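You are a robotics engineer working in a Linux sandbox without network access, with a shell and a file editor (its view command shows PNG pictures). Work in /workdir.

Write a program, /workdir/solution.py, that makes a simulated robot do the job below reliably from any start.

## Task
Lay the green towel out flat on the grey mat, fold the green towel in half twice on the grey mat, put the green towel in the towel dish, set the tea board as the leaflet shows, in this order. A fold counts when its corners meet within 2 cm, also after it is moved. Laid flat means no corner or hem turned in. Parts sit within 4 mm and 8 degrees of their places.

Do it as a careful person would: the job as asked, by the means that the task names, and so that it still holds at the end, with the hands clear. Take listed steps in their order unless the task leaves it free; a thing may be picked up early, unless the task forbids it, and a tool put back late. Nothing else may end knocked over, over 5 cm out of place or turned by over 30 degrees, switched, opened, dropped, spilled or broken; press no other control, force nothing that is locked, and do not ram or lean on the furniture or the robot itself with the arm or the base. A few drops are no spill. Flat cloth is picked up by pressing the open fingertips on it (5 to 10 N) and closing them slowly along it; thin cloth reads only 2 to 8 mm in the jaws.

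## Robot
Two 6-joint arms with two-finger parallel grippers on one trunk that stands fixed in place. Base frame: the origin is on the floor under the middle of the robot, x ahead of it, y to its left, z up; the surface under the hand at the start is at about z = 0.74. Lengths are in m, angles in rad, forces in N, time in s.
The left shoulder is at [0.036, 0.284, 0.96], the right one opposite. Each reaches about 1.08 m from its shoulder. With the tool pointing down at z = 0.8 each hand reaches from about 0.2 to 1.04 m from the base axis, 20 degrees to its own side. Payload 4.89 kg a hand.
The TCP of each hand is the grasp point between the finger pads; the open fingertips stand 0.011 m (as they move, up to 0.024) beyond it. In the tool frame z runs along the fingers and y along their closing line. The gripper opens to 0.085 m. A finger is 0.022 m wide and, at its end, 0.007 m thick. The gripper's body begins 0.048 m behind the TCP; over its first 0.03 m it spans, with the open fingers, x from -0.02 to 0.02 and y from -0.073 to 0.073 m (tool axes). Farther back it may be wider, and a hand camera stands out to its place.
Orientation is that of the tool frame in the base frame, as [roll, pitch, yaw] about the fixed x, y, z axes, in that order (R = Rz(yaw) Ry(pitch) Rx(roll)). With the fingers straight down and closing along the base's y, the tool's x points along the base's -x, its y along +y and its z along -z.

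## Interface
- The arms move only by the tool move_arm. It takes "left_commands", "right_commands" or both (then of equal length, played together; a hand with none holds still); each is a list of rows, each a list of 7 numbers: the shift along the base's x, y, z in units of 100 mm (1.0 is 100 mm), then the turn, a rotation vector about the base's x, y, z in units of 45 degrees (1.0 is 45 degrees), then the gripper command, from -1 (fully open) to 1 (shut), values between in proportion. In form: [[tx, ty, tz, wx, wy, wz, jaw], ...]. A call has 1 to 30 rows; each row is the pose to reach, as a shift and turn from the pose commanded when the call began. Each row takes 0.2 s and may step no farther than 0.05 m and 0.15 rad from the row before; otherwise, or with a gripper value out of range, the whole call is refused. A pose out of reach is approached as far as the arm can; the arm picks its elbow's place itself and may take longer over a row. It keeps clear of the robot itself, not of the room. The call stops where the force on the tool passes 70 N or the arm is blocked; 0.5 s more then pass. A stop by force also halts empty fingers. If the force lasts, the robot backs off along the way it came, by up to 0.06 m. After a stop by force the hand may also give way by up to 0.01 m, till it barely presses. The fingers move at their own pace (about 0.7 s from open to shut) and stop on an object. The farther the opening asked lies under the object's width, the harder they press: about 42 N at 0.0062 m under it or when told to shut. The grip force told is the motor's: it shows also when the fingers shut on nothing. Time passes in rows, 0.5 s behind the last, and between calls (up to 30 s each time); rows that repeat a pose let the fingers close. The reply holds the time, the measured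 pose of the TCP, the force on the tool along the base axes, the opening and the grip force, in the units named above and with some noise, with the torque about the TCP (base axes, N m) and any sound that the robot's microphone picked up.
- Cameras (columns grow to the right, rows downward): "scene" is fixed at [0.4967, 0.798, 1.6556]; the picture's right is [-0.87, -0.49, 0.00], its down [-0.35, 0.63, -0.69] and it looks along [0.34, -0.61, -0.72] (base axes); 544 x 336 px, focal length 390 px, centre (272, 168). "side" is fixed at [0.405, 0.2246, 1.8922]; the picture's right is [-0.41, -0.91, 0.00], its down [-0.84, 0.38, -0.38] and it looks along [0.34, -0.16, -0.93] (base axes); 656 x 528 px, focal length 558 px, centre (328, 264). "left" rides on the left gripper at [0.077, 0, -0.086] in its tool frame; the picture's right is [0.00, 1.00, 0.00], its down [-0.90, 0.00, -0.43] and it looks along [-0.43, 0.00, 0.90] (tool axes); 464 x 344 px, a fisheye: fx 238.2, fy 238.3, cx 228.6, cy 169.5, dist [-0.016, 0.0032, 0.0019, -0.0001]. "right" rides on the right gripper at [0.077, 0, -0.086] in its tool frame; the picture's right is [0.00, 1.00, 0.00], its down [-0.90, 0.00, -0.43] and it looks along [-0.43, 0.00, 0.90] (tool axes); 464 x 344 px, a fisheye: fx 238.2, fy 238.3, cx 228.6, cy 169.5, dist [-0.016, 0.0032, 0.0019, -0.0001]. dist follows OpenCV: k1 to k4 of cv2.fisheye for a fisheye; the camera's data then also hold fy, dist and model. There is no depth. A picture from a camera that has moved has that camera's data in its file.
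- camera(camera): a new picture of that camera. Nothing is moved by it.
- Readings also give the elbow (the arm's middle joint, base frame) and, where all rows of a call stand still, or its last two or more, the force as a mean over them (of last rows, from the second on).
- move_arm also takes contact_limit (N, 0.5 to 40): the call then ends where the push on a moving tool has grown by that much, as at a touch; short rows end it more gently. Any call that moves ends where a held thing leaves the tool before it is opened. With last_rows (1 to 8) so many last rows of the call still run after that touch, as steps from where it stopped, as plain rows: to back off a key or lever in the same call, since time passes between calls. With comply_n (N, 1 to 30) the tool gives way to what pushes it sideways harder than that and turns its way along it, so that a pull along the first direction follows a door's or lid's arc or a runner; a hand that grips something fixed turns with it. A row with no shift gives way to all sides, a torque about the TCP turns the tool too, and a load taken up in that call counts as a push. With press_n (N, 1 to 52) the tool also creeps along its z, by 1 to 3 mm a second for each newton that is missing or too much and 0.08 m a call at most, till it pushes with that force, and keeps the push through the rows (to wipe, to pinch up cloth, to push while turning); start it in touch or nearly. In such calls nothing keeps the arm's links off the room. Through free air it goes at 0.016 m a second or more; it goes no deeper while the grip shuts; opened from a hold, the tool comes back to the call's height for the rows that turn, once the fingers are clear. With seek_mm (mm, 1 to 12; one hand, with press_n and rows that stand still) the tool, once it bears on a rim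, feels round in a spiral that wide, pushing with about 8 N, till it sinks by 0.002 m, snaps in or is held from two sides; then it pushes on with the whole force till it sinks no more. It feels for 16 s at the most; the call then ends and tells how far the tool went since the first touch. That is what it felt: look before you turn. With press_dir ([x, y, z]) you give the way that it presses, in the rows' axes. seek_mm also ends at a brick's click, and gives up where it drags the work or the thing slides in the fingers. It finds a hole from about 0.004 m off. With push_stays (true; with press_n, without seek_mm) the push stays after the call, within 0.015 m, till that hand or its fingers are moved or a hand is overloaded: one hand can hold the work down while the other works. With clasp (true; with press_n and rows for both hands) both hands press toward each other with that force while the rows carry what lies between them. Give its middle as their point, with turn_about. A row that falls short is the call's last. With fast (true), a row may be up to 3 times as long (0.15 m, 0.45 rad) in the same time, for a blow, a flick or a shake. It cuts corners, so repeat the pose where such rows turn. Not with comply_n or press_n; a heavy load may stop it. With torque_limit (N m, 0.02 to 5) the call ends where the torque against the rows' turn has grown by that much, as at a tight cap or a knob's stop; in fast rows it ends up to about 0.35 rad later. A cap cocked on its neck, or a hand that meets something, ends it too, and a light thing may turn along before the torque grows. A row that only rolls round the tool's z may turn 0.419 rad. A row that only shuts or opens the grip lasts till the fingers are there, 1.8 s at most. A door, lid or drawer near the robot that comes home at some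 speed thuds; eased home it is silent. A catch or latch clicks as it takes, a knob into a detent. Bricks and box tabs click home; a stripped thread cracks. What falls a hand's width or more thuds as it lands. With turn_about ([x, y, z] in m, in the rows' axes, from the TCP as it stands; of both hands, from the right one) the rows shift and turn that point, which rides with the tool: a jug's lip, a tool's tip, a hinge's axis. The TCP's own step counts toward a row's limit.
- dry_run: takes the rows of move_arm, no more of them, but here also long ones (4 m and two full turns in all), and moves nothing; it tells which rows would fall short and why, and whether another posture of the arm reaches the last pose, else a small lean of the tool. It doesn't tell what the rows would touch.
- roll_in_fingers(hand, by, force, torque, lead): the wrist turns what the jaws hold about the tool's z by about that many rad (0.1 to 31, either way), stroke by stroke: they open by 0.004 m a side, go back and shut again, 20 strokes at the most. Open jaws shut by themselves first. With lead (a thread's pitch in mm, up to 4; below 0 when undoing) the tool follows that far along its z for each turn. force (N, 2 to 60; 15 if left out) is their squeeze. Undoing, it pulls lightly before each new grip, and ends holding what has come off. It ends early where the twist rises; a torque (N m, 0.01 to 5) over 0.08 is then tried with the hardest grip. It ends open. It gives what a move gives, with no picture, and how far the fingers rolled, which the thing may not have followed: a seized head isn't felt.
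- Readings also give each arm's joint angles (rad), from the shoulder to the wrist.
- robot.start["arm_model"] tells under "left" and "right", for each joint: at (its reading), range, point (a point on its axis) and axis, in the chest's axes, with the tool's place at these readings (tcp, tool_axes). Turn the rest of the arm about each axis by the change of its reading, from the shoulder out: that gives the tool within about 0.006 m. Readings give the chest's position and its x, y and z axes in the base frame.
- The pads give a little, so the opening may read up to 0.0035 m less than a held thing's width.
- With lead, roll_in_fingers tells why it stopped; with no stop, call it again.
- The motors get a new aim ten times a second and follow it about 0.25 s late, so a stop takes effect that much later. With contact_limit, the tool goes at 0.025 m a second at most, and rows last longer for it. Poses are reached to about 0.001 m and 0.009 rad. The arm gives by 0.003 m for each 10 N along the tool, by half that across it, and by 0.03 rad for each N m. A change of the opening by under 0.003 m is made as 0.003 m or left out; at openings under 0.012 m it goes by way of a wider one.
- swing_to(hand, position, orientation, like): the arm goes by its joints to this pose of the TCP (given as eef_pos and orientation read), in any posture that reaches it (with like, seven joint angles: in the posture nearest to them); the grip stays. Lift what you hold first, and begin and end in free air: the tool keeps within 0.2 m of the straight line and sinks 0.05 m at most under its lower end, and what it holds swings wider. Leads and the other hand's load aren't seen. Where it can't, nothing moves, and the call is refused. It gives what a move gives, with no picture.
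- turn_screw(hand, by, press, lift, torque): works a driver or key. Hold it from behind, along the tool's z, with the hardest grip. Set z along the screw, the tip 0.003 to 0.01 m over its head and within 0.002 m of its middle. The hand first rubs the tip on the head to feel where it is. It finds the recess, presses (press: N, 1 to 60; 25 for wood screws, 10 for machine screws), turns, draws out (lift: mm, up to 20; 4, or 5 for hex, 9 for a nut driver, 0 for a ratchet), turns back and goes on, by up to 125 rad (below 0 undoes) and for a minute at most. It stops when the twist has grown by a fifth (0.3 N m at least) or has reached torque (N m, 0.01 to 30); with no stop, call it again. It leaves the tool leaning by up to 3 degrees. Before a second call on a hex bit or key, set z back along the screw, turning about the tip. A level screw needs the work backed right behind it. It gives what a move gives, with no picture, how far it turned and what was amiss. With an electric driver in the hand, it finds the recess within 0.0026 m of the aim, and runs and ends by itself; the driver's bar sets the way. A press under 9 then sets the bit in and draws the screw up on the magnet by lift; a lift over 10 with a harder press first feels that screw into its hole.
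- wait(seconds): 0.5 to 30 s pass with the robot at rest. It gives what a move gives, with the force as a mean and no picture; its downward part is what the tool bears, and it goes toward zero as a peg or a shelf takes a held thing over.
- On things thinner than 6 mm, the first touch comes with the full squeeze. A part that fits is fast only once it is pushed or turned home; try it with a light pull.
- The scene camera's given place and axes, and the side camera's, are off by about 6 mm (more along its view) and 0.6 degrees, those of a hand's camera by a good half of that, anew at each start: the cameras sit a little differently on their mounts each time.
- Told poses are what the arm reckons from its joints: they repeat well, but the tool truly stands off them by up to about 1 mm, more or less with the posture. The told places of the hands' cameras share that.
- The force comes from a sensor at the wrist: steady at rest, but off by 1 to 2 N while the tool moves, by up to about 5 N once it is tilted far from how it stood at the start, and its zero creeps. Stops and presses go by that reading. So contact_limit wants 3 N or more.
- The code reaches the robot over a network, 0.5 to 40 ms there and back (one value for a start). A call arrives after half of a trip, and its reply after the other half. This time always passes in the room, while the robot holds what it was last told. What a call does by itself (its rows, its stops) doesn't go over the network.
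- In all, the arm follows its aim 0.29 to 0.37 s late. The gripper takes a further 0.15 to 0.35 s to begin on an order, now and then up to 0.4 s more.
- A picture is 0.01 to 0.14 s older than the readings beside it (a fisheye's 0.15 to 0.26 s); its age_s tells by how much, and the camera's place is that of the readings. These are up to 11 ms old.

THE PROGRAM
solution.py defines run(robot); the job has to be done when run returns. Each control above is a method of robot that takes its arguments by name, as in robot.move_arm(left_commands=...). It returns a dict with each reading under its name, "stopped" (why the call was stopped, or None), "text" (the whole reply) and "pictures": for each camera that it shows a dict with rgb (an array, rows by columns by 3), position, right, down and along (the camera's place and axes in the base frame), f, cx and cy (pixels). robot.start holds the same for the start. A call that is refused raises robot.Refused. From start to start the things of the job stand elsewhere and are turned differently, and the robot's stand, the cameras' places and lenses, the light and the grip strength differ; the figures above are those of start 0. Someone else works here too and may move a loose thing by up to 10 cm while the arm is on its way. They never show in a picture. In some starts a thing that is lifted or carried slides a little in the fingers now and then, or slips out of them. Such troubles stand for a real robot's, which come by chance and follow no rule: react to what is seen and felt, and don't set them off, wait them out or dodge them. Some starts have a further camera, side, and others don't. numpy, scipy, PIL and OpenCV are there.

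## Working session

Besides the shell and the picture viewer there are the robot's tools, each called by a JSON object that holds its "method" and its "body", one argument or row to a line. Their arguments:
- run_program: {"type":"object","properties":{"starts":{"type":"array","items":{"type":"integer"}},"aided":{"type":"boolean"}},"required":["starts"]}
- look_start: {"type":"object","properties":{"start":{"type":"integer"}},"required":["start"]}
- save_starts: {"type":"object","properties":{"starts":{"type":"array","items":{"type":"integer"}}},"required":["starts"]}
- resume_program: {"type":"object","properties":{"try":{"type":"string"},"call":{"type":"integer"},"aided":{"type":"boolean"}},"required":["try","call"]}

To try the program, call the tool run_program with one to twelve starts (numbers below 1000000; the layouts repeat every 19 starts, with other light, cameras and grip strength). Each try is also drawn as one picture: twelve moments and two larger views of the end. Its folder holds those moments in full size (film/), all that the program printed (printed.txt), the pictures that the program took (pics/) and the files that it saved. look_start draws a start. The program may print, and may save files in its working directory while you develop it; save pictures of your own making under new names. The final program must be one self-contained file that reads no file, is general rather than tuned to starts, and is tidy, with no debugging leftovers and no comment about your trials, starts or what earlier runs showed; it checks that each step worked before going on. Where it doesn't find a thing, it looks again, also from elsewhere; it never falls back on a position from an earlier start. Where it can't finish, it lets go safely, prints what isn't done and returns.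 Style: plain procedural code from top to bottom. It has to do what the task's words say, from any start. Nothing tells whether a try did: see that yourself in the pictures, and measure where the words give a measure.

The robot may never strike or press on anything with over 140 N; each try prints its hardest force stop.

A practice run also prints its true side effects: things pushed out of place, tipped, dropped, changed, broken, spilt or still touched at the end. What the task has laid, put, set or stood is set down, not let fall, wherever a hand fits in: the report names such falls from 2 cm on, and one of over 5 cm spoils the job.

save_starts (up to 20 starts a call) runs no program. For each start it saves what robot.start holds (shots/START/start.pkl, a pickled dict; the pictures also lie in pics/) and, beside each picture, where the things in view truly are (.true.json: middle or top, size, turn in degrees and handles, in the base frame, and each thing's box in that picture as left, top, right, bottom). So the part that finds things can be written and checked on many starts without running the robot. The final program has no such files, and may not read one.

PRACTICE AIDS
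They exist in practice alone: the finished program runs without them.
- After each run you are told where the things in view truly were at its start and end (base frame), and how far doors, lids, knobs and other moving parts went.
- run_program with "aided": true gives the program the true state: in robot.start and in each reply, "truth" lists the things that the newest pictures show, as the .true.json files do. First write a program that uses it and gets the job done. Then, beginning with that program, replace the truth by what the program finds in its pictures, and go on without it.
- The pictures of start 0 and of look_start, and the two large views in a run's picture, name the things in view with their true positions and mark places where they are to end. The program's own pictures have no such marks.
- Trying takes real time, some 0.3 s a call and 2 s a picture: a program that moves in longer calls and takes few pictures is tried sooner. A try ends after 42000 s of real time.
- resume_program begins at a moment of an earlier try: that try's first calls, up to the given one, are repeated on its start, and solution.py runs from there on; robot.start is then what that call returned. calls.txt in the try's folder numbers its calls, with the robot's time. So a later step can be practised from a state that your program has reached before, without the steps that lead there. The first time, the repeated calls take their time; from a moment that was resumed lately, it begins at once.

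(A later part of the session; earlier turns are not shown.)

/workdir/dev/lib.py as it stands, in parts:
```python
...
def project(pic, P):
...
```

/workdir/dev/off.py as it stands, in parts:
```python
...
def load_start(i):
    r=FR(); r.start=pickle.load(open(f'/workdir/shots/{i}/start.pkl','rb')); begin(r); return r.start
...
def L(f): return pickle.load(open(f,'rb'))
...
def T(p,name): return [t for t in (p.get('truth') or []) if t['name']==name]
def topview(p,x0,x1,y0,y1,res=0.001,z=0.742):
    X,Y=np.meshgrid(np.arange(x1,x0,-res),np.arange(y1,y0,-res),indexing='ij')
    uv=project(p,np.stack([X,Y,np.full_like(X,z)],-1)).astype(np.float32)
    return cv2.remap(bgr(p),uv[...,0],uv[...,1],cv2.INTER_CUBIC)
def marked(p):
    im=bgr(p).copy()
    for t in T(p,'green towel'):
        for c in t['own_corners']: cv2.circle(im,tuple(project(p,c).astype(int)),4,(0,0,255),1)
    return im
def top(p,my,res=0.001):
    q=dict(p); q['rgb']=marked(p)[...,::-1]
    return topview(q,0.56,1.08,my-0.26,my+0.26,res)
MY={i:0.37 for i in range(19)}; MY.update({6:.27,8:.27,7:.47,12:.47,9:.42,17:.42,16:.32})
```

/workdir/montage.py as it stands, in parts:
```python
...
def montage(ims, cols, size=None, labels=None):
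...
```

```bash
cd /workdir && ls runs | tail -8 && for s in 0 1 3 5 6 12; do echo "=== $s"; cut -c1-260 runs/007_start$s/log.txt | sed 's/F\[[^]]*\]//g'; done | head -150
```

```text
005_start6
006_start6
007_start0
007_start1
007_start12
007_start3
007_start5
007_start6
=== 0
shut t=7.4 wall=23  | l [0.4998, 0.4197, 1.1197]  w=0.0851 | r [0.9735, -0.1975, 0.7744]  w=0.0064
carried t=12.3 wall=53  | l [0.5804, 0.2502, 1.0805]  w=0.0704 | r [0.7396, 0.1506, 1.2956]  w=0.0051
   towel bell open 0.15 own [[0.753, 0.218, 1.161], [0.833, 0.212, 1.278], [0.866, 0.205, 1.244], [0.715, 0.144, 1.169]] top 1.33
corner t=16.3 wall=74  | l [0.7523, 0.2181, 1.1687]  w=0.0016 | r [0.7396, 0.1505, 1.2956]  w=0.0051
hang t=23.0 wall=102  | l [0.7194, 0.2204, 1.4301]  w=0.0016 | r [0.5573, 0.1033, 1.0701]  w=0.0701
   towel hang open 0.12 own [[0.712, 0.222, 1.428], [0.708, 0.226, 1.18], [0.783, 0.145, 1.047], [0.659, 0.191, 1.178]] top 1.451
   towel near open 0.12 own [[0.629, 0.277, 1.4], [0.63, 0.272, 1.151], [0.715, 0.196, 1.021], [0.58, 0.228, 1.151]] top 1.424
second corner t=28.3 wall=121  | l [0.6368, 0.2751, 1.4024]  w=0.0016 | r [0.7151, 0.1957, 1.0288]  w=0.0
SHORT t=34.9 wall=170  | l [0.7559, 0.6733, 0.9952]  w=0.0016 | r [0.4689, 0.3868, 0.9955]  w=0.0 left hand out of reach, approached as far as the arm can: row 3 (row 3: the arm would meet the other arm; short by 0.019 m and 0
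=== 1
shut t=10.2 wall=34  | l [0.4999, 0.4203, 1.1204]  w=0.0851 | r [0.9346, -0.209, 0.7722]  w=0.0038
carried t=15.3 wall=62  | l [0.5797, 0.2501, 1.0797]  w=0.0704 | r [0.7403, 0.1505, 1.2978]  w=0.0038
   towel bell open 0.13 own [[0.764, 0.187, 1.16], [0.836, 0.216, 1.162], [0.737, 0.148, 1.296], [0.747, 0.199, 1.187]] top 1.315
corner t=19.4 wall=83  | l [0.7644, 0.1867, 1.1678]  w=0.0019 | r [0.7401, 0.1503, 1.2979]  w=0.0038
hang t=26.7 wall=113  | l [0.7194, 0.2203, 1.4303]  w=0.0016 | r [0.5584, 0.1025, 1.0701]  w=0.0691
   towel hang open 0.09 own [[0.712, 0.222, 1.426], [0.754, 0.279, 1.315], [0.789, 0.249, 1.114], [0.703, 0.22, 1.184]] top 1.459
   towel near open 0.09 own [[0.624, 0.172, 1.332], [0.663, 0.23, 1.221], [0.701, 0.202, 1.02], [0.629, 0.176, 1.09]] top 1.366
second corner t=32.0 wall=135  | l [0.631, 0.1707, 1.3364]  w=0.0016 | r [0.7006, 0.202, 1.0279]  w=0.0016
stretched t=39.3 wall=165  | l [0.718, 0.6356, 0.9954]  w=0.0016 | r [0.4693, 0.3866, 0.9952]  w=0.0016
span 0.3519271657601897
   towel diag open 0.21 own [[0.719, 0.642, 1.002], [0.652, 0.568, 0.845], [0.471, 0.39, 0.98], [0.625, 0.426, 0.807]] top 1.018
   towel diag open 0.2 own [[0.719, 0.642, 1.002], [0.652, 0.569, 0.845], [0.471, 0.39, 0.98], [0.624, 0.426, 0.807]] top 1.018
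triangle t=42.7 wall=181  | l [0.8797, 0.465, 0.775]  w=0.0016 | r [0.6346, 0.2196, 0.7753]  w=0.0016
   towel triangle open 0.44 own [[0.942, 0.425, 0.742], [0.755, 0.486, 0.742], [0.635, 0.22, 0.759], [0.668, 0.371, 0.742]] top 0.796
pressed t=51.8 wall=212  | l [0.7683, 0.3719, 0.7644]  w=0.0461 | r [0.6345, 0.2195, 0.7753]  w=0.0016
pinched t=59.1 wall=244  | l [0.7692, 0.3723, 0.7672]  w=0.0051 | r [0.6346, 0.2196, 0.7752]  w=0.0016
peeled t=62.0 wall=255  | l [0.8742, 0.2662, 0.7838]  w=0.0506 | r [0.6347, 0.22, 0.7753]  w=0.0016
   towel peeled open 0.57 own [[0.943, 0.425, 0.742], [0.872, 0.359, 0.743], [0.635, 0.221, 0.759], [0.668, 0.371, 0.742]] top 0.786
pressed t=68.5 wall=274  | l [0.684, 0.3552, 0.7643]  w=0.0461 | r [0.6346, 0.2198, 0.7755]  w=0.0016
pinched t=75.7 wall=300  | l [0.6843, 0.3555, 0.7662]  w=0.0035 | r [0.6346, 0.2199, 0.7755]  w=0.0016
lifted t=77.5 wall=307  | l [0.6838, 0.3553, 0.8027]  w=0.0019 | r [0.6347, 0.22, 0.7754]  w=0.0016
   towel corner open 0.56 own [[0.942, 0.425, 0.742], [0.871, 0.359, 0.743], [0.635, 0.221, 0.76], [0.669, 0.371, 0.742]] top 0.79
stretched t=84.4 wall=332 stopped in row 3 (left hand): the force on the tool changed  | l [0.9446, 0.3714, 1.06]  w=0.0019 | r [0.9443, 0.1923, 1.0588]  w=0.0016
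span 0.17910427130585135
   towel sheet open 0.15 own [[0.984, 0.413, 0.794], [0.954, 0.172, 0.821], [0.957, 0.201, 1.055], [0.973, 0.369, 0.969]] top 1.088
   towel sheet open 0.15 own [[0.984, 0.413, 0.793], [0.955, 0.171, 0.821], [0.957, 0.201, 1.055], [0.973, 0.369, 0.969]] top 1.088
laid t=88.1 wall=347  | l [0.6401, 0.3656, 0.7705]  w=0.0019 | r [0.6451, 0.1896, 0.7814]  w=0.0016
   towel laid open 0.7 own [[0.904, 0.429, 0.742], [0.893, 0.179, 0.742], [0.646, 0.19, 0.765], [0.71, 0.342, 0.742]] top 0.792
   towel laid open 0.7 own [[0.904, 0.429, 0.742], [0.893, 0.179, 0.742], [0.646, 0.19, 0.765], [0.71, 0.342, 0.742]] top 0.792
   towel flat open 0.73 own [[0.904, 0.429, 0.742], [0.893, 0.179, 0.742], [0.63, 0.208, 0.777], [0.71, 0.342, 0.742]] top 0.785
=== 3
shut t=10.5 wall=39  | l [0.5002, 0.4204, 1.12]  w=0.0851 | r [0.9447, -0.203, 0.7714]  w=0.0064
carried t=15.6 wall=70  | l [0.5794, 0.2498, 1.0801]  w=0.0697 | r [0.7399, 0.1498, 1.2987]  w=0.0044
   towel bell open 0.13 own [[0.78, 0.198, 1.174], [0.861, 0.17, 1.188], [0.751, 0.155, 1.292], [0.785, 0.195, 1.21]] top 1.332
corner t=19.7 wall=102  | l [0.7801, 0.1983, 1.1819]  w=0.0021 | r [0.7399, 0.1497, 1.2987]  w=0.0044
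hang t=26.9 wall=135  | l [0.7201, 0.2199, 1.4299]  w=0.0021 | r [0.5576, 0.1027, 1.0706]  w=0.0697
   towel hang open 0.11 own [[0.717, 0.221, 1.423], [0.747, 0.207, 1.269], [0.772, 0.228, 1.101], [0.768, 0.209, 1.179]] top 1.477
   towel near open 0.11 own [[0.645, 0.193, 1.342], [0.684, 0.178, 1.188], [0.708, 0.201, 1.021], [0.698, 0.181, 1.098]] top 1.396
second corner t=32.6 wall=158  | l [0.6483, 0.1918, 1.3493]  w=0.0021 | r [0.7079, 0.2011, 1.0289]  w=0.0012
stretched t=39.8 wall=187  | l [0.7237, 0.6419, 0.994]  w=0.0021 | r [0.4694, 0.3865, 0.9955]  w=0.0012
span 0.3604162870903589
   towel diag open 0.19 own [[0.725, 0.65, 0.996], [0.649, 0.57, 0.828], [0.464, 0.381, 0.997], [0.635, 0.455, 0.79]] top 1.017
   towel diag open 0.19 own [[0.725, 0.65, 0.996], [0.651, 0.567, 0.828], [0.464, 0.381, 0.997], [0.637, 0.457, 0.791]] top 1.017
triangle t=44.2 wall=206  | l [0.8859, 0.4699, 0.7756]  w=0.0021 | r [0.6345, 0.2206, 0.7748]  w=0.0012
   towel triangle open 0.43 own [[0.919, 0.434, 0.763], [0.72, 0.5, 0.743], [0.629, 0.215, 0.778], [0.679, 0.394, 0.742]] top 0.795
pressed t=53.8 wall=236  | l [0.7563, 0.3908, 0.7656]  w=0.0453 | r [0.6344, 0.2205, 0.7748]  w=0.0012
pinched t=60.5 wall=269  | l [0.7572, 0.3897, 0.7674]  w=0.0028 | r [0.6344, 0.2205, 0.7748]  w=0.0012
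peeled t=63.2 wall=280  | l [0.8621, 0.2844, 0.7841]  w=0.0499 | r [0.6344, 0.2204, 0.7748]  w=0.0012
   towel peeled open 0.49 own [[0.919, 0.39, 0.744], [0.792, 0.329, 0.755], [0.629, 0.215, 0.778], [0.679, 0.394, 0.744]] top 0.796
pressed t=69.8 wall=303  | l [0.6876, 0.385, 0.7645]  w=0.0455 | r [0.6343, 0.2202, 0.775]  w=0.0012
pinched t=77.1 wall=335  | l [0.6873, 0.3858, 0.7665]  w=0.0044 | r [0.6343, 0.2203, 0.775]  w=0.0012
lifted t=78.9 wall=341  | l [0.6872, 0.3856, 0.8032]  w=0.0023 | r [0.6344, 0.2203, 0.7749]  w=0.0012
   towel corner open 0.47 own [[0.918, 0.389, 0.742], [0.789, 0.336, 0.751], [0.629, 0.215, 0.778], [0.685, 0.388, 0.742]] top 0.796
stretched t=85.9 wall=370 stopped in row 3 (left hand): the force on the tool changed  | l [0.9454, 0.399, 1.0597]  w=0.0023 | r [0.944, 0.1916, 1.0595]  w=0.0012
span 0.20740482154472692
   towel sheet open 0.16 own [[0.953, 0.377, 0.815], [0.981, 0.349, 0.884], [0.941, 0.188, 1.053], [0.956, 0.408, 0.992]] top 1.096
   towel sheet open 0.16 own [[0.954, 0.376, 0.815], [0.981, 0.349, 0.884], [0.941, 0.187, 1.054], [0.956, 0.407, 0.992]] top 1.096
laid t=90.7 wall=387  | l [0.6403, 0.3935, 0.7702]  w=0.0023 | r [0.6409, 0.1883, 0.7703]  w=0.0012
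   towel laid open 0.56 own [[0.868, 0.395, 0.752], [0.884, 0.349, 0.744], [0.636, 0.183, 0.773], [0.674, 0.383, 0.742]] top 0.787
   towel laid open 0.56 own [[0.868, 0.395, 0.752], [0.884, 0.349, 0.744], [0.636, 0.183, 0.773], [0.674, 0.383, 0.742]] top 0.787
   towel flat open 0.58 own [[0.868, 0.394, 0.751], [0.884, 0.349, 0.744], [0.626, 0.186, 0.75], [0.674, 0.384, 0.746]] top 0.771
=== 5
shut t=7.3 wall=20  | l [0.4996, 0.4201, 1.12]  w=0.0852 | r [0.9352, -0.2143, 0.7721]  w=0.0072
carried t=12.4 wall=50  | l [0.58, 0.2502, 1.0799]  w=0.0692 | r [0.7401, 0.1506, 1.2982]  w=0.0048
   towel bell open 0.15 own [[0.765, 0.188, 1.172], [0.827, 0.144, 1.12], [0.748, 0.111, 1.134], [0.745, 0.179, 1.2]] top 1.324
corner t=16.8 wall=73  | l [0.8265, 0.1436, 1.1282]  w=0.002 | r [0.74, 0.1506, 1.2983]  w=0.0048
hang t=23.6 wall=102  | l [0.7196, 0.2202, 1.4303]  w=0.002 | r [0.5577, 0.1039, 1.0704]  w=0.0696
   towel hang open 0.14 own [[0.789, 0.145, 1.186], [0.734, 0.217, 1.424], [0.688, 0.188, 1.178], [0.764, 0.252, 1.057]] top 1.454
   towel near open 0.14 own [[0.709, 0.092, 1.147], [0.67, 0.165, 1.387], [0.629, 0.157, 1.141], [0.717, 0.207, 1.023]] top 1.417
second corner t=29.3 wall=127  | l [0.6565, 0.1683, 1.3932]  w=0.002 | r [0.7165, 0.2071, 1.0312]  w=0.0012
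stretched t=37.1 wall=158  | l [0.7542, 0.6714, 0.9951]  w=0.002 | r [0.4689, 0.3866, 0.9946]  w=0.0012
span 0.40312204107441213
   towel diag open 0.24 own [[0.625, 0.535, 0.765], [0.755, 0.675, 0.98], [0.643, 0.472, 0.799], [0.469, 0.388, 0.984]] top 1.012
   towel diag open 0.24 own [[0.625, 0.536, 0.765], [0.755, 0.675, 0.98], [0.642, 0.473, 0.799], [0.469, 0.388, 0.984]] top 1.012
triangle t=40.5 wall=175  | l [0.9158, 0.5009, 0.775]  w=0.002 | r [0.6355, 0.2203, 0.775]  w=0.0012
   towel triangle open 0.47 own [[0.645, 0.524, 0.742], [0.918, 0.482, 0.773], [0.68, 0.429, 0.743], [0.635, 0.22, 0.764]] top 0.789
pressed t=49.9 wall=206  | l [0.72, 0.4199, 0.7652]  w=0.0452 | r [0.6355, 0.2202, 0.775]  w=0.0012
pinched t=57.2 wall=239  | l [0.7202, 0.42, 0.7673]  w=0.0032 | r [0.6354, 0.2202, 0.7751]  w=0.0012
peeled t=59.9 wall=249  | l [0.826, 0.3137, 0.7845]  w=0.05 | r [0.6355, 0.2204, 0.775]  w=0.0012
   towel peeled open 0.47 own [[0.739, 0.375, 0.743], [0.901, 0.486, 0.768], [0.675, 0.439, 0.742], [0.635, 0.22, 0.765]] top 0.789
pressed t=66.5 wall=268  | l [0.6834, 0.4302, 0.7651]  w=0.0452 | r [0.6355, 0.2202, 0.775]  w=0.0012
pinched t=68.8 wall=277  | l [0.6832, 0.4313, 0.7669]  w=0.0 | r [0.6354, 0.2202, 0.7751]  w=0.0012
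lifted t=69.8 wall=280 stopped in row 2 (left hand): the held thing left the tool;  | l [0.6832, 0.4303, 0.8037]  w=0.0 | r [0.6356, 0.2202, 0.7748]  w=0.0012
   towel corner open 0.45 own [[0.738, 0.375, 0.743], [0.901, 0.486, 0.768], [0.673, 0.439, 0.742], [0.635, 0.22, 0.764]] top 0.789
stretched t=76.5 wall=301  | l [0.9449, 0.4464, 1.06]  w=0.0 | r [0.9448, 0.1898, 1.0601]  w=0.0012
span 0.2566000389711584
   towel sheet open 0.14 own [[0.978, 0.251, 0.783], [0.837, 0.284, 0.78], [1.001, 0.159, 0.844], [0.953, 0.196, 1.057]] top 1.081
   towel sheet open 0.14 own [[0.979, 0.251, 0.783], [0.837, 0.284, 0.78], [1.0, 0.158, 0.844], [0.953, 0.196, 1.057]] top 1.081
laid t=80.3 wall=314  | l [0.6402, 0.4426, 0.7694]  w=0.0 | r [0.6399, 0.1901, 0.7701]  w=0.0012
   towel laid open 0.26 own [[0.928, 0.218, 0.743], [0.837, 0.285, 0.779], [0.858, 0.176, 0.757], [0.64, 0.19, 0.76]] top 0.803
   towel laid open 0.26 own [[0.928, 0.218, 0.743], [0.837, 0.285, 0.779], [0.858, 0.176, 0.757], [0.639, 0.19, 0.76]] top 0.803
   towel flat open 0.26 own [[0.928, 0.218, 0.742], [0.837, 0.285, 0.778], [0.858, 0.176, 0.758], [0.643, 0.197, 0.752]] top 0.803
=== 6
shut t=7.5 wall=18  | l [0.4998, 0.3199, 1.1202]  w=0.0853 | r [0.9188, -0.3181, 0.7713]  w=0.0041
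carried t=12.2 wall=44  | l [0.5806, 0.15, 1.0803]  w=0.0704 | r [0.74, 0.0499, 1.2988]  w=0.0036
   towel bell open 0.11 own [[0.794, 0.091, 1.209], [0.801, 0.016, 1.109], [0.757, 0.062, 1.127], [0.752, 0.106, 1.202]] top 1.332
corner t=16.1 wall=67  | l [0.801, 0.0161, 1.1166]  w=0.002 | r [0.74, 0.0499, 1.2988]  w=0.0036
hang t=22.7 wall=97  | l [0.7199, 0.1201, 1.4295]  w=0.002 | r [0.547, 0.0188, 1.0701]  w=0.07
   towel hang open 0.14 own [[0.761, 0.061, 1.157], [0.732, 0.118, 1.413], [0.712, 0.125, 1.177], [0.739, 0.092, 1.034]] top 1.444
   towel near open 0.14 own [[0.733, 0.078, 1.142], [0.693, 0.126, 1.399], [0.686, 0.138, 1.164], [0.704, 0.1, 1.02]] top 1.43
second corner t=27.9 wall=119  | l [0.681, 0.1279, 1.4159]  w=0.002 | r [0.7033, 0.0997, 1.0284]  w=0.0013
stretched t=35.1 wall=150  | l [0.7688, 0.5869, 0.995]  w=0.002 | r [0.4693, 0.2862, 0.9949]  w=0.0013
span 0.42440635009386934
   towel diag open 0.26 own [[0.613, 0.436, 0.761], [0.77, 0.599, 0.979], [0.663, 0.379, 0.824], [0.467, 0.285, 0.991]] top 1.013
   towel diag open 0.26 own [[0.613, 0.437, 0.761], [0.77, 0.6, 0.979], [0.662, 0.381, 0.823], [0.467, 0.285, 0.991]] top 1.013
triangle t=38.4 wall=180  | l [0.9316, 0.4151, 0.776]  w=0.002 | r [0.6347, 0.1201, 0.7757]  w=0.0013
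   towel triangle open 0.53 own [[0.643, 0.428, 0.742], [0.938, 0.412, 0.769], [0.704, 0.333, 0.748], [0.633, 0.119, 0.772]] top 0.793
pressed t=48.7 wall=209  | l [0.7311, 0.3236, 0.7657]  w=0.0456 | r [0.6348, 0.1198, 0.7753]  w=0.0013
pinched t=55.7 wall=240  | l [0.731, 0.324, 0.7669]  w=0.0036 | r [0.6347, 0.1198, 0.7753]  w=0.0013
peeled t=58.5 wall=254  | l [0.8369, 0.2179, 0.783]  w=0.0504 | r [0.6348, 0.12, 0.7752]  w=0.0013
   towel peeled open 0.47 own [[0.737, 0.283, 0.743], [0.882, 0.398, 0.772], [0.678, 0.364, 0.742], [0.633, 0.119, 0.772]] top 0.793
pressed t=64.7 wall=274  | l [0.699, 0.3424, 0.764]  w=0.0456 | r [0.6347, 0.1198, 0.7754]  w=0.0013
pinched t=71.9 wall=303  | l [0.6999, 0.3426, 0.7665]  w=0.0036 | r [0.6348, 0.1199, 0.7753]  w=0.0013
lifted t=73.7 wall=310  | l [0.6989, 0.342, 0.8031]  w=0.0024 | r [0.6348, 0.1199, 0.7753]  w=0.0013
   towel corner open 0.42 own [[0.738, 0.283, 0.769], [0.877, 0.401, 0.765], [0.683, 0.371, 0.793], [0.633, 0.119, 0.772]] top 0.802
stretched t=79.2 wall=332 stopped in row 3 (left hand): the force on the tool changed  | l [0.9452, 0.3355, 1.0605]  w=0.0024 | r [0.9447, 0.0906, 1.0589]  w=0.0013
span 0.2449057369683283
   towel sheet open 0.11 own [[0.954, 0.223, 0.852], [0.959, 0.321, 0.777], [0.934, 0.364, 1.044], [0.945, 0.092, 1.055]] top 1.083
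   towel sheet open 0.11 own [[0.954, 0.224, 0.852], [0.959, 0.322, 0.777], [0.934, 0.364, 1.044], [0.945, 0.092, 1.055]] top 1.083
laid t=82.5 wall=345  | l [0.6399, 0.3308, 0.7701]  w=0.0024 | r [0.6402, 0.0894, 0.7704]  w=0.0013
   towel laid open 0.62 own [[0.879, 0.223, 0.743], [0.916, 0.351, 0.742], [0.624, 0.36, 0.76], [0.638, 0.089, 0.767]] top 0.786
   towel laid open 0.62 own [[0.879, 0.223, 0.743], [0.916, 0.351, 0.742], [0.624, 0.36, 0.76], [0.638, 0.089, 0.767]] top 0.786
   towel flat open 0.66 own [[0.878, 0.224, 0.744], [0.916, 0.351, 0.742], [0.609, 0.352, 0.756], [0.637, 0.098, 0.742]] top 0.774
=== 12
shut t=7.0 wall=19  | l [0.4998, 0.5204, 1.1202]  w=0.0852 | r [0.932, -0.1057, 0.7711]  w=0.0044
carried t=11.9 wall=48  | l [0.5801, 0.3504, 1.0796]  w=0.0692 | r [0.7399, 0.2499, 1.2985]  w=0.0041
   towel bell open 0.15 own [[0.71, 0.278, 1.206], [0.816, 0.332, 1.193], [0.772, 0.194, 1.167], [0.681, 0.261, 1.206]] top 1.331
corner t=16.1 wall=76  | l [0.7713, 0.1937, 1.1752]  w=0.0 | r [0.74, 0.2496, 1.2984]  w=0.0041
hang t=24.1 wall=105  | l [0.72, 0.3205, 1.4296]  w=0.0 | r [0.5682, 0.1896, 1.0702]  w=0.07
   towel hang open 0.25 own [[0.737, 0.293, 0.742], [0.931, 0.301, 0.76], [0.692, 0.208, 0.741], [0.662, 0.214, 0.754]] top 0.791
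INFEASIBLE left [0.728 0.412 1.709] {'elbow': array([0.24595186, 0.49773959, 1.33416969]), 'end': array([0.41806728, 0.56977216, 1.68096346]), 'wrist': array([0.50007057, 0.4588296 , 1.77542621]), 'across': array([ 0.38606625, -0.92247106, -0.        ]), 'spar
```

```bash
cd /workdir && cat montage.py && cat > /tmp/m.py <<'E'
exec(open('/workdir/dev/off.py').read())
rows=[]
for s in (1,3,5,6):
    r=[]
    for n in ('triangle','peeled','flat'):
        f=glob.glob(f'runs/007_start{s}/k*left_{n}.pkl')[0]
        r.append(top(L(f),MY[s],0.0014))
    rows.append(np.vstack(r))
cv2.imwrite('v/a.png',np.hstack(rows))
E
python3 /tmp/m.py
```

```text
import cv2, numpy as np, sys
def montage(ims, cols, size=None, labels=None):
    if size is None: size=(max(i.shape[1] for i in ims),max(i.shape[0] for i in ims))
    rows=(len(ims)+cols-1)//cols
    M=np.zeros((rows*size[1],cols*size[0],3),np.uint8)
    for k,i in enumerate(ims):
        s=min(size[0]/i.shape[1],size[1]/i.shape[0])
        j=cv2.resize(i,None,fx=s,fy=s,interpolation=cv2.INTER_AREA if s<1 else cv2.INTER_CUBIC) if abs(s-1)>1e-6 else i.copy()
        j=j[:size[1],:size[0]]
        if labels: cv2.putText(j,str(labels[k]),(3,18),0,0.6,(0,255,255),2)
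        r,c=divmod(k,cols)
        M[r*size[1]:r*size[1]+j.shape[0],c*size[0]:c*size[0]+j.shape[1]]=j
    return M
```

View /workdir/v/a.png

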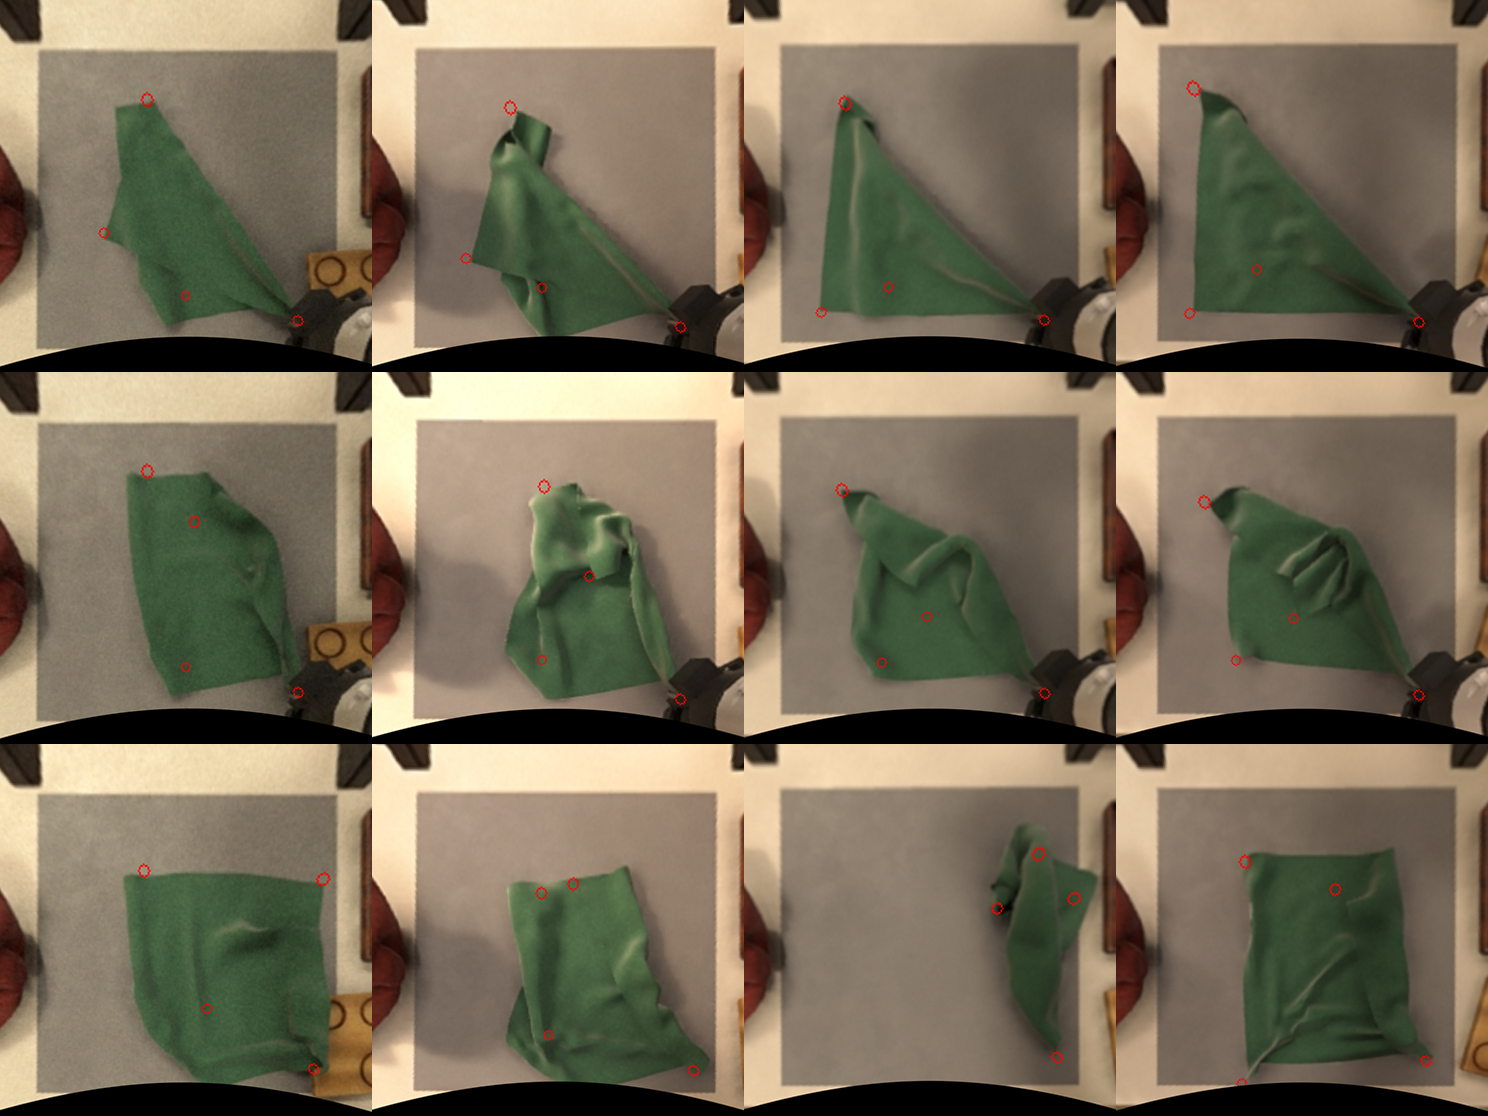

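```bash
cd /workdir && cat > /tmp/m.py <<'E'
exec(open('/workdir/dev/off.py').read())
ims=[];lab=[]
for s in (1,3,5,6):
    for n in ('right_hang','side_diag','scene_diag','side_sheet','scene_sheet'):
        f=glob.glob(f'runs/007_start{s}/k*{n}.pkl')[0]
        p=L(f); im=marked(p)
        t=T(p,'green towel')
        if t:
            uv=project(p,np.array(t[0]['own_corners'])); c=(uv.min(0)+uv.max(0))/2; h=max(60,(uv.max(0)-uv.min(0)).max()*0.7)
            im=cv2.warpAffine(im,np.array([[150/h,0,150-c[0]*150/h],[0,150/h,150-c[1]*150/h]]),(300,300),flags=cv2.INTER_CUBIC)
        ims.append(im);lab.append(f'{s} {n}')
cv2.imwrite('v/a.png',montage(ims,5,(300,300),lab))
E
python3 /tmp/m.py
```

```text
(no output)
```

View /workdir/v/a.png

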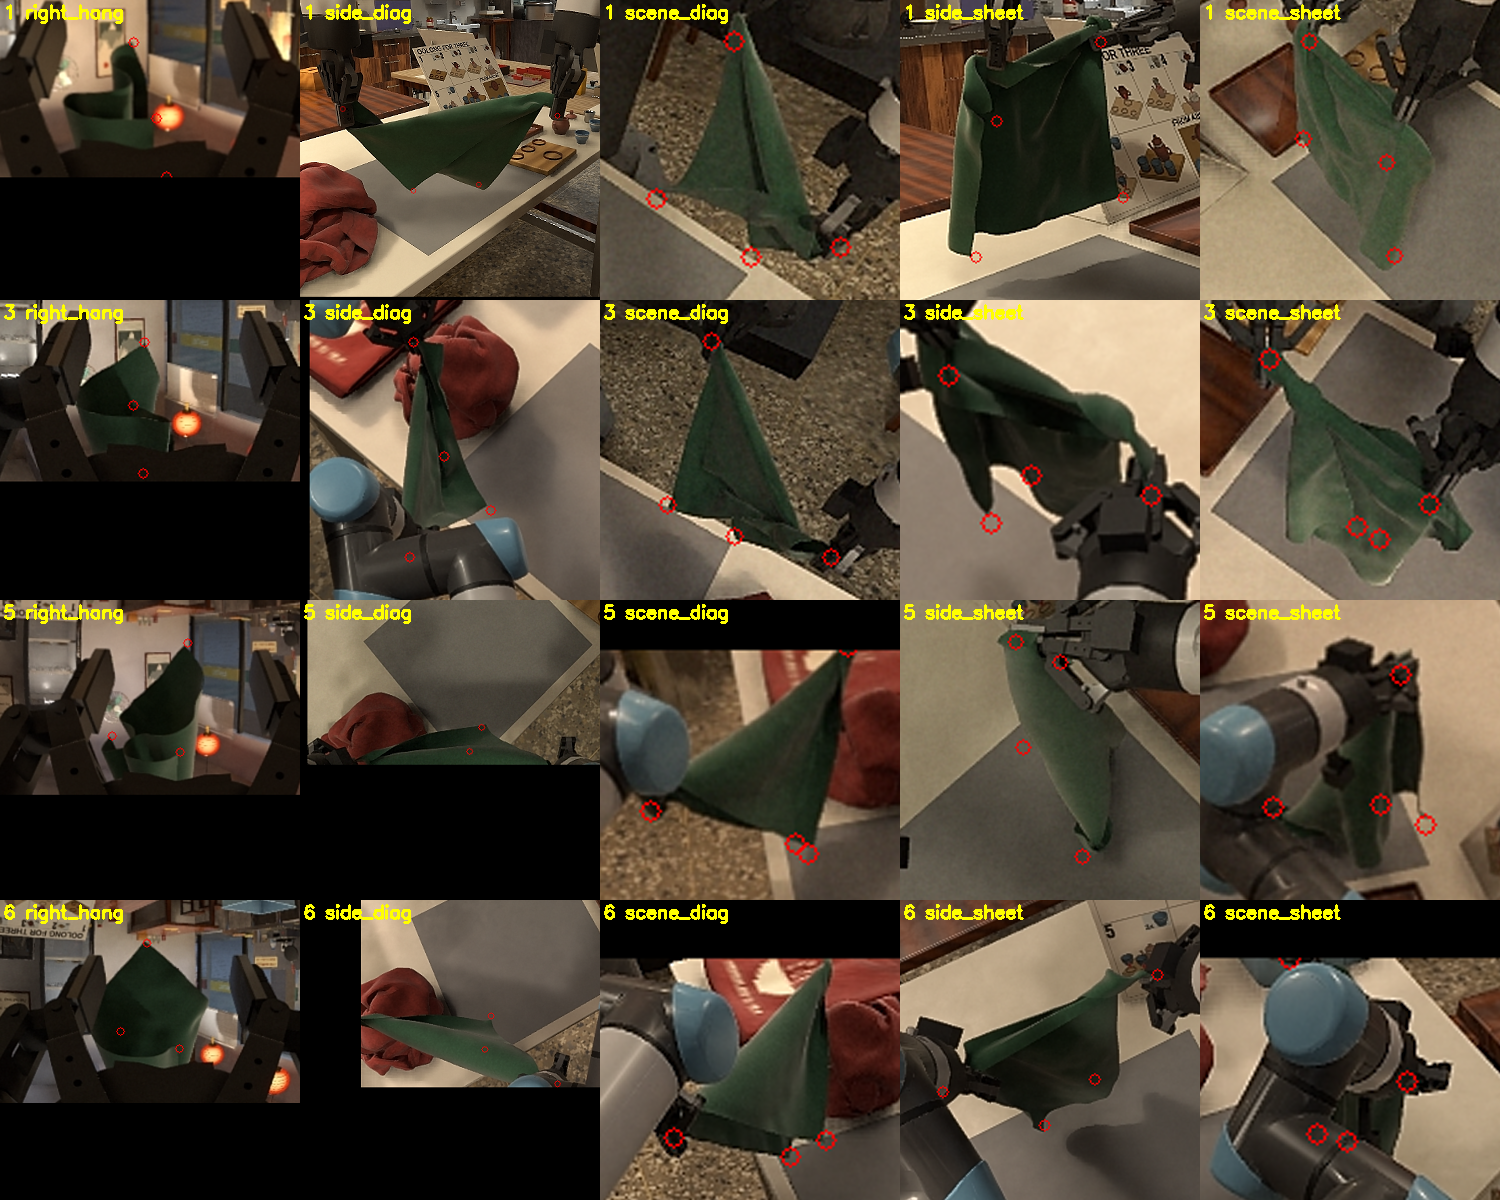

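```bash
cd /workdir
cat > /tmp/m.py <<'E'
exec(open('/workdir/dev/off.py').read())
s=load_start(0)
print(s['arm_model']['left']['range'], s['arm_model']['right']['range'])
for st in (1,3,5,6):
    p=L(glob.glob(f'runs/007_start{st}/k*left_flat.pkl')[0]); im=cv2.GaussianBlur(p['rgb'].astype(np.float32),(0,0),0.8)
    c=T(p,'green towel')[0]['centre']
    for nm,P in (('towel',c),('mat',[0.99,MY[st]+.18,.741]),('table',[1.04,MY[st],.74])):
        u=project(p,P).astype(int); print(st,nm,im[u[1],u[0]].round(),end=' | ')
    p=L(glob.glob(f'runs/007_start{st}/k*right_hang.pkl')[0]); im=cv2.GaussianBlur(p['rgb'].astype(np.float32),(0,0),0.8)
    o=np.array(T(p,'green towel')[0]['own_corners']); t=o[o[:,2].argmin()]; u=project(p,t+[0,0,.025]).astype(int); print('air',im[u[1],u[0]].round())
E
python3 /tmp/m.py
```

```text
[[-2.96706, 2.96706], [-1.65806, 1.95477], [0.0, 0.0], [0.03491, 2.86234], [-1.15192, 4.76475], [-2.96706, 2.96706], [-3.05433, 3.05433]] [[-2.96706, 2.96706], [-1.65806, 1.95477], [0.0, 0.0], [0.03491, 2.86234], [-1.15192, 4.76475], [-2.96706, 2.96706], [-3.05433, 3.05433]]
1 towel [63. 87. 58.] | 1 mat [166. 154. 133.] | 1 table [241. 219. 178.] | air [16. 19.  7.]
3 towel [72. 95. 63.] | 3 mat [175. 153. 132.] | 3 table [254. 232. 194.] | air [38. 51. 35.]
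5 towel [44. 61. 39.] | 5 mat [151. 136. 117.] | 5 table [232. 204. 167.] | air [21. 26. 16.]
6 towel [44. 57. 38.] | 6 mat [142. 124. 107.] | 6 table [201. 173. 139.] | air [22. 34. 20.]
```

```bash
cd /workdir && cat > dev/see.py <<'E'


def plan_view(pic, centre, half, z, res=0.001):
    """The picture laid onto the plane z: columns run along x and rows along y, from centre - half."""
    ticks = np.arange(-half, half, res)
    X, Y = np.meshgrid(centre[0] + ticks, centre[1] + ticks)
    uv = project(pic, np.stack([X, Y, np.full_like(X, z)], -1)).astype(np.float32)
    return cv2.remap(pic["rgb"].astype(np.float32), uv[..., 0], uv[..., 1], cv2.INTER_LINEAR)


def greenness(rgb):
    r, g, b = np.moveaxis(np.asarray(rgb, np.float32), -1, 0)
    return np.minimum(g - r, g - b) / (g + r + 8)


def outline(pic, centre, z=0.742, half=0.33):
    """The towel's outline on the table as points 1 mm apart, anticlockwise."""
    mask = greenness(cv2.GaussianBlur(plan_view(pic, centre, half, z), (0, 0), 1.2)) > 0.015
    mask = cv2.morphologyEx(mask.astype(np.uint8), cv2.MORPH_OPEN, np.ones((3, 3)))
    found = cv2.findContours(mask, cv2.RETR_EXTERNAL, cv2.CHAIN_APPROX_NONE)[0]
    c = max(found, key=cv2.contourArea)[:, 0].astype(float)
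    if cv2.contourArea(c.astype(np.float32), True) < 0:
        c = c[::-1]
    c = np.mean([np.roll(c, k, 0) for k in range(-2, 3)], 0)
    s = np.r_[0, np.cumsum(np.linalg.norm(np.roll(c, -1, 0) - c, axis=1))]
    c = np.stack([np.interp(np.arange(0, s[-1]), s[:-1], c[:, k], period=s[-1]) for k in (0, 1)], 1)
    return c * 0.001 + np.asarray(centre)[:2] - half


def line(points):
    """Middle, direction (first to last point) and scatter of a straight line through the points."""
    m = points.mean(0)
    d = np.linalg.svd(points - m, full_matrices=False)[2][0]
    d = d * np.sign(d @ (points[-1] - points[0]))
    return m, d, np.abs((points - m) @ [-d[1], d[0]]).max()


def meet(a, b):
    t = np.linalg.solve(np.c_[a[1], -b[1]], b[0] - a[0])
    return a[0] + a[1] * t[0]


def vertices(rim, arm=45):
    """Outward corners of an outline: place, index, the directions of both sides away from it, and the angle."""
    a, b = rim - np.roll(rim, 14, 0), np.roll(rim, -14, 0) - rim
    bend = np.arctan2(a[:, 0] * b[:, 1] - a[:, 1] * b[:, 0], (a * b).sum(1))
    peak = np.max([np.roll(bend, k) for k in range(-14, 15)], 0)
    out = []
    for i in np.flatnonzero((bend == peak) & (bend > 0.5)):
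        before, after = (line(rim[(i + k * np.arange(8, arm)) % len(rim)]) for k in (-1, 1))
        angle = np.arccos(np.clip(before[1] @ after[1], -1, 1))
        p = meet(before, after) if 0.3 < angle < 2.6 else rim[i]
        out.append(dict(p=p, i=i, before=before[1], after=after[1], angle=angle,
                        blunt=np.linalg.norm(p - rim[i]), rough=max(before[2], after[2])))
    return out
E
cat > mk.sh <<'E'
#!/bin/bash
cd /workdir; cat dev/lib.py dev/see.py dev/dbg.py "$@" > solution.py; python3 -m py_compile solution.py
E
cat >> dev/off.py <<'E'
exec(open('/workdir/dev/see.py').read())
def show(p,my,res=0.0014,half=0.28,z=0.742,cx=0.81):
    """top view (x up, y left) with outline, vertices (yellow) and true corners (red)"""
    im=topview(p,cx-half,cx+half,my-half,my+half,res,z)
    px=lambda q:(int(round((my+half-q[1])/res)),int(round((cx+half-q[0])/res)))
    try:
        rim=outline(p,(cx,my),z)
        for v in vertices(rim):
            cv2.circle(im,px(v['p']),2,(0,255,255),-1); cv2.putText(im,'%d'%np.degrees(v['angle']),px(v['p']+[.005,-.005]),0,0.35,(0,255,255),1)
        cv2.putText(im,'%.3f'%(cv2.contourArea(rim.astype(np.float32))/0.09),(3,im.shape[0]-6),0,0.5,(255,255,255),1)
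    except Exception as e: print(e)
    for t in T(p,'green towel'):
        for c in t['own_corners']: cv2.circle(im,px(c),4,(0,0,255) if c[2]<0.752 else (255,0,255),1)
    return im
def crop(p,size=300):
    im=marked(p); t=T(p,'green towel')
    if t:
        uv=project(p,np.array(t[0]['own_corners'])); c=(uv.min(0)+uv.max(0))/2; h=max(60,(uv.max(0)-uv.min(0)).max()*0.7); k=size/2/h
        im=cv2.warpAffine(im,np.array([[k,0,size/2-c[0]*k],[0,k,size/2-c[1]*k]]),(size,size),flags=cv2.INTER_CUBIC)
    return im
def K(run,s,name): return [L(f) for f in sorted(glob.glob(f'/workdir/runs/{run}_start{s}/k*{name}.pkl'))]
E
cat > /tmp/m.py <<'E'
exec(open('/workdir/dev/off.py').read())
for s in (5,6):
    p=K('007',s,'left_triangle')[0]
    for v in vertices(outline(p,(0.81,MY[s]))): print(s,v['p'].round(3),round(np.degrees(v['angle'])),round(v['blunt'],4),round(v['rough'],4))
    print(T(p,'green towel')[0])
E
python3 /tmp/m.py
```

```text
5 [0.649 0.218] 55 0.0043 0.0014
5 [0.95  0.486] 64 0.0068 0.0016
5 [0.645 0.524] 90 0.0027 0.0005
{'name': 'green towel', 'centre': [0.743, 0.405, 0.753], 'corners': [[0.919, 0.455, 0.751], [0.923, 0.488, 0.758], [0.645, 0.524, 0.742], [0.635, 0.22, 0.764]], 'top_z': 0.789, 'own_corners': [[0.645, 0.524, 0.742], [0.918, 0.482, 0.773], [0.68, 0.429, 0.743], [0.635, 0.22, 0.764]], 'lies_open': 0.47}
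6 [0.956 0.41 ] 63 0.0052 0.0019
6 [0.645 0.422] 89 0.0027 0.0006
6 [0.643 0.109] 54 0.0048 0.0014
{'name': 'green towel', 'centre': [0.753, 0.306, 0.752], 'corners': [[0.914, 0.358, 0.756], [0.938, 0.412, 0.769], [0.643, 0.428, 0.742], [0.633, 0.119, 0.772]], 'top_z': 0.793, 'own_corners': [[0.643, 0.428, 0.742], [0.938, 0.412, 0.769], [0.704, 0.333, 0.748], [0.633, 0.119, 0.772]], 'lies_open': 0.53}
```

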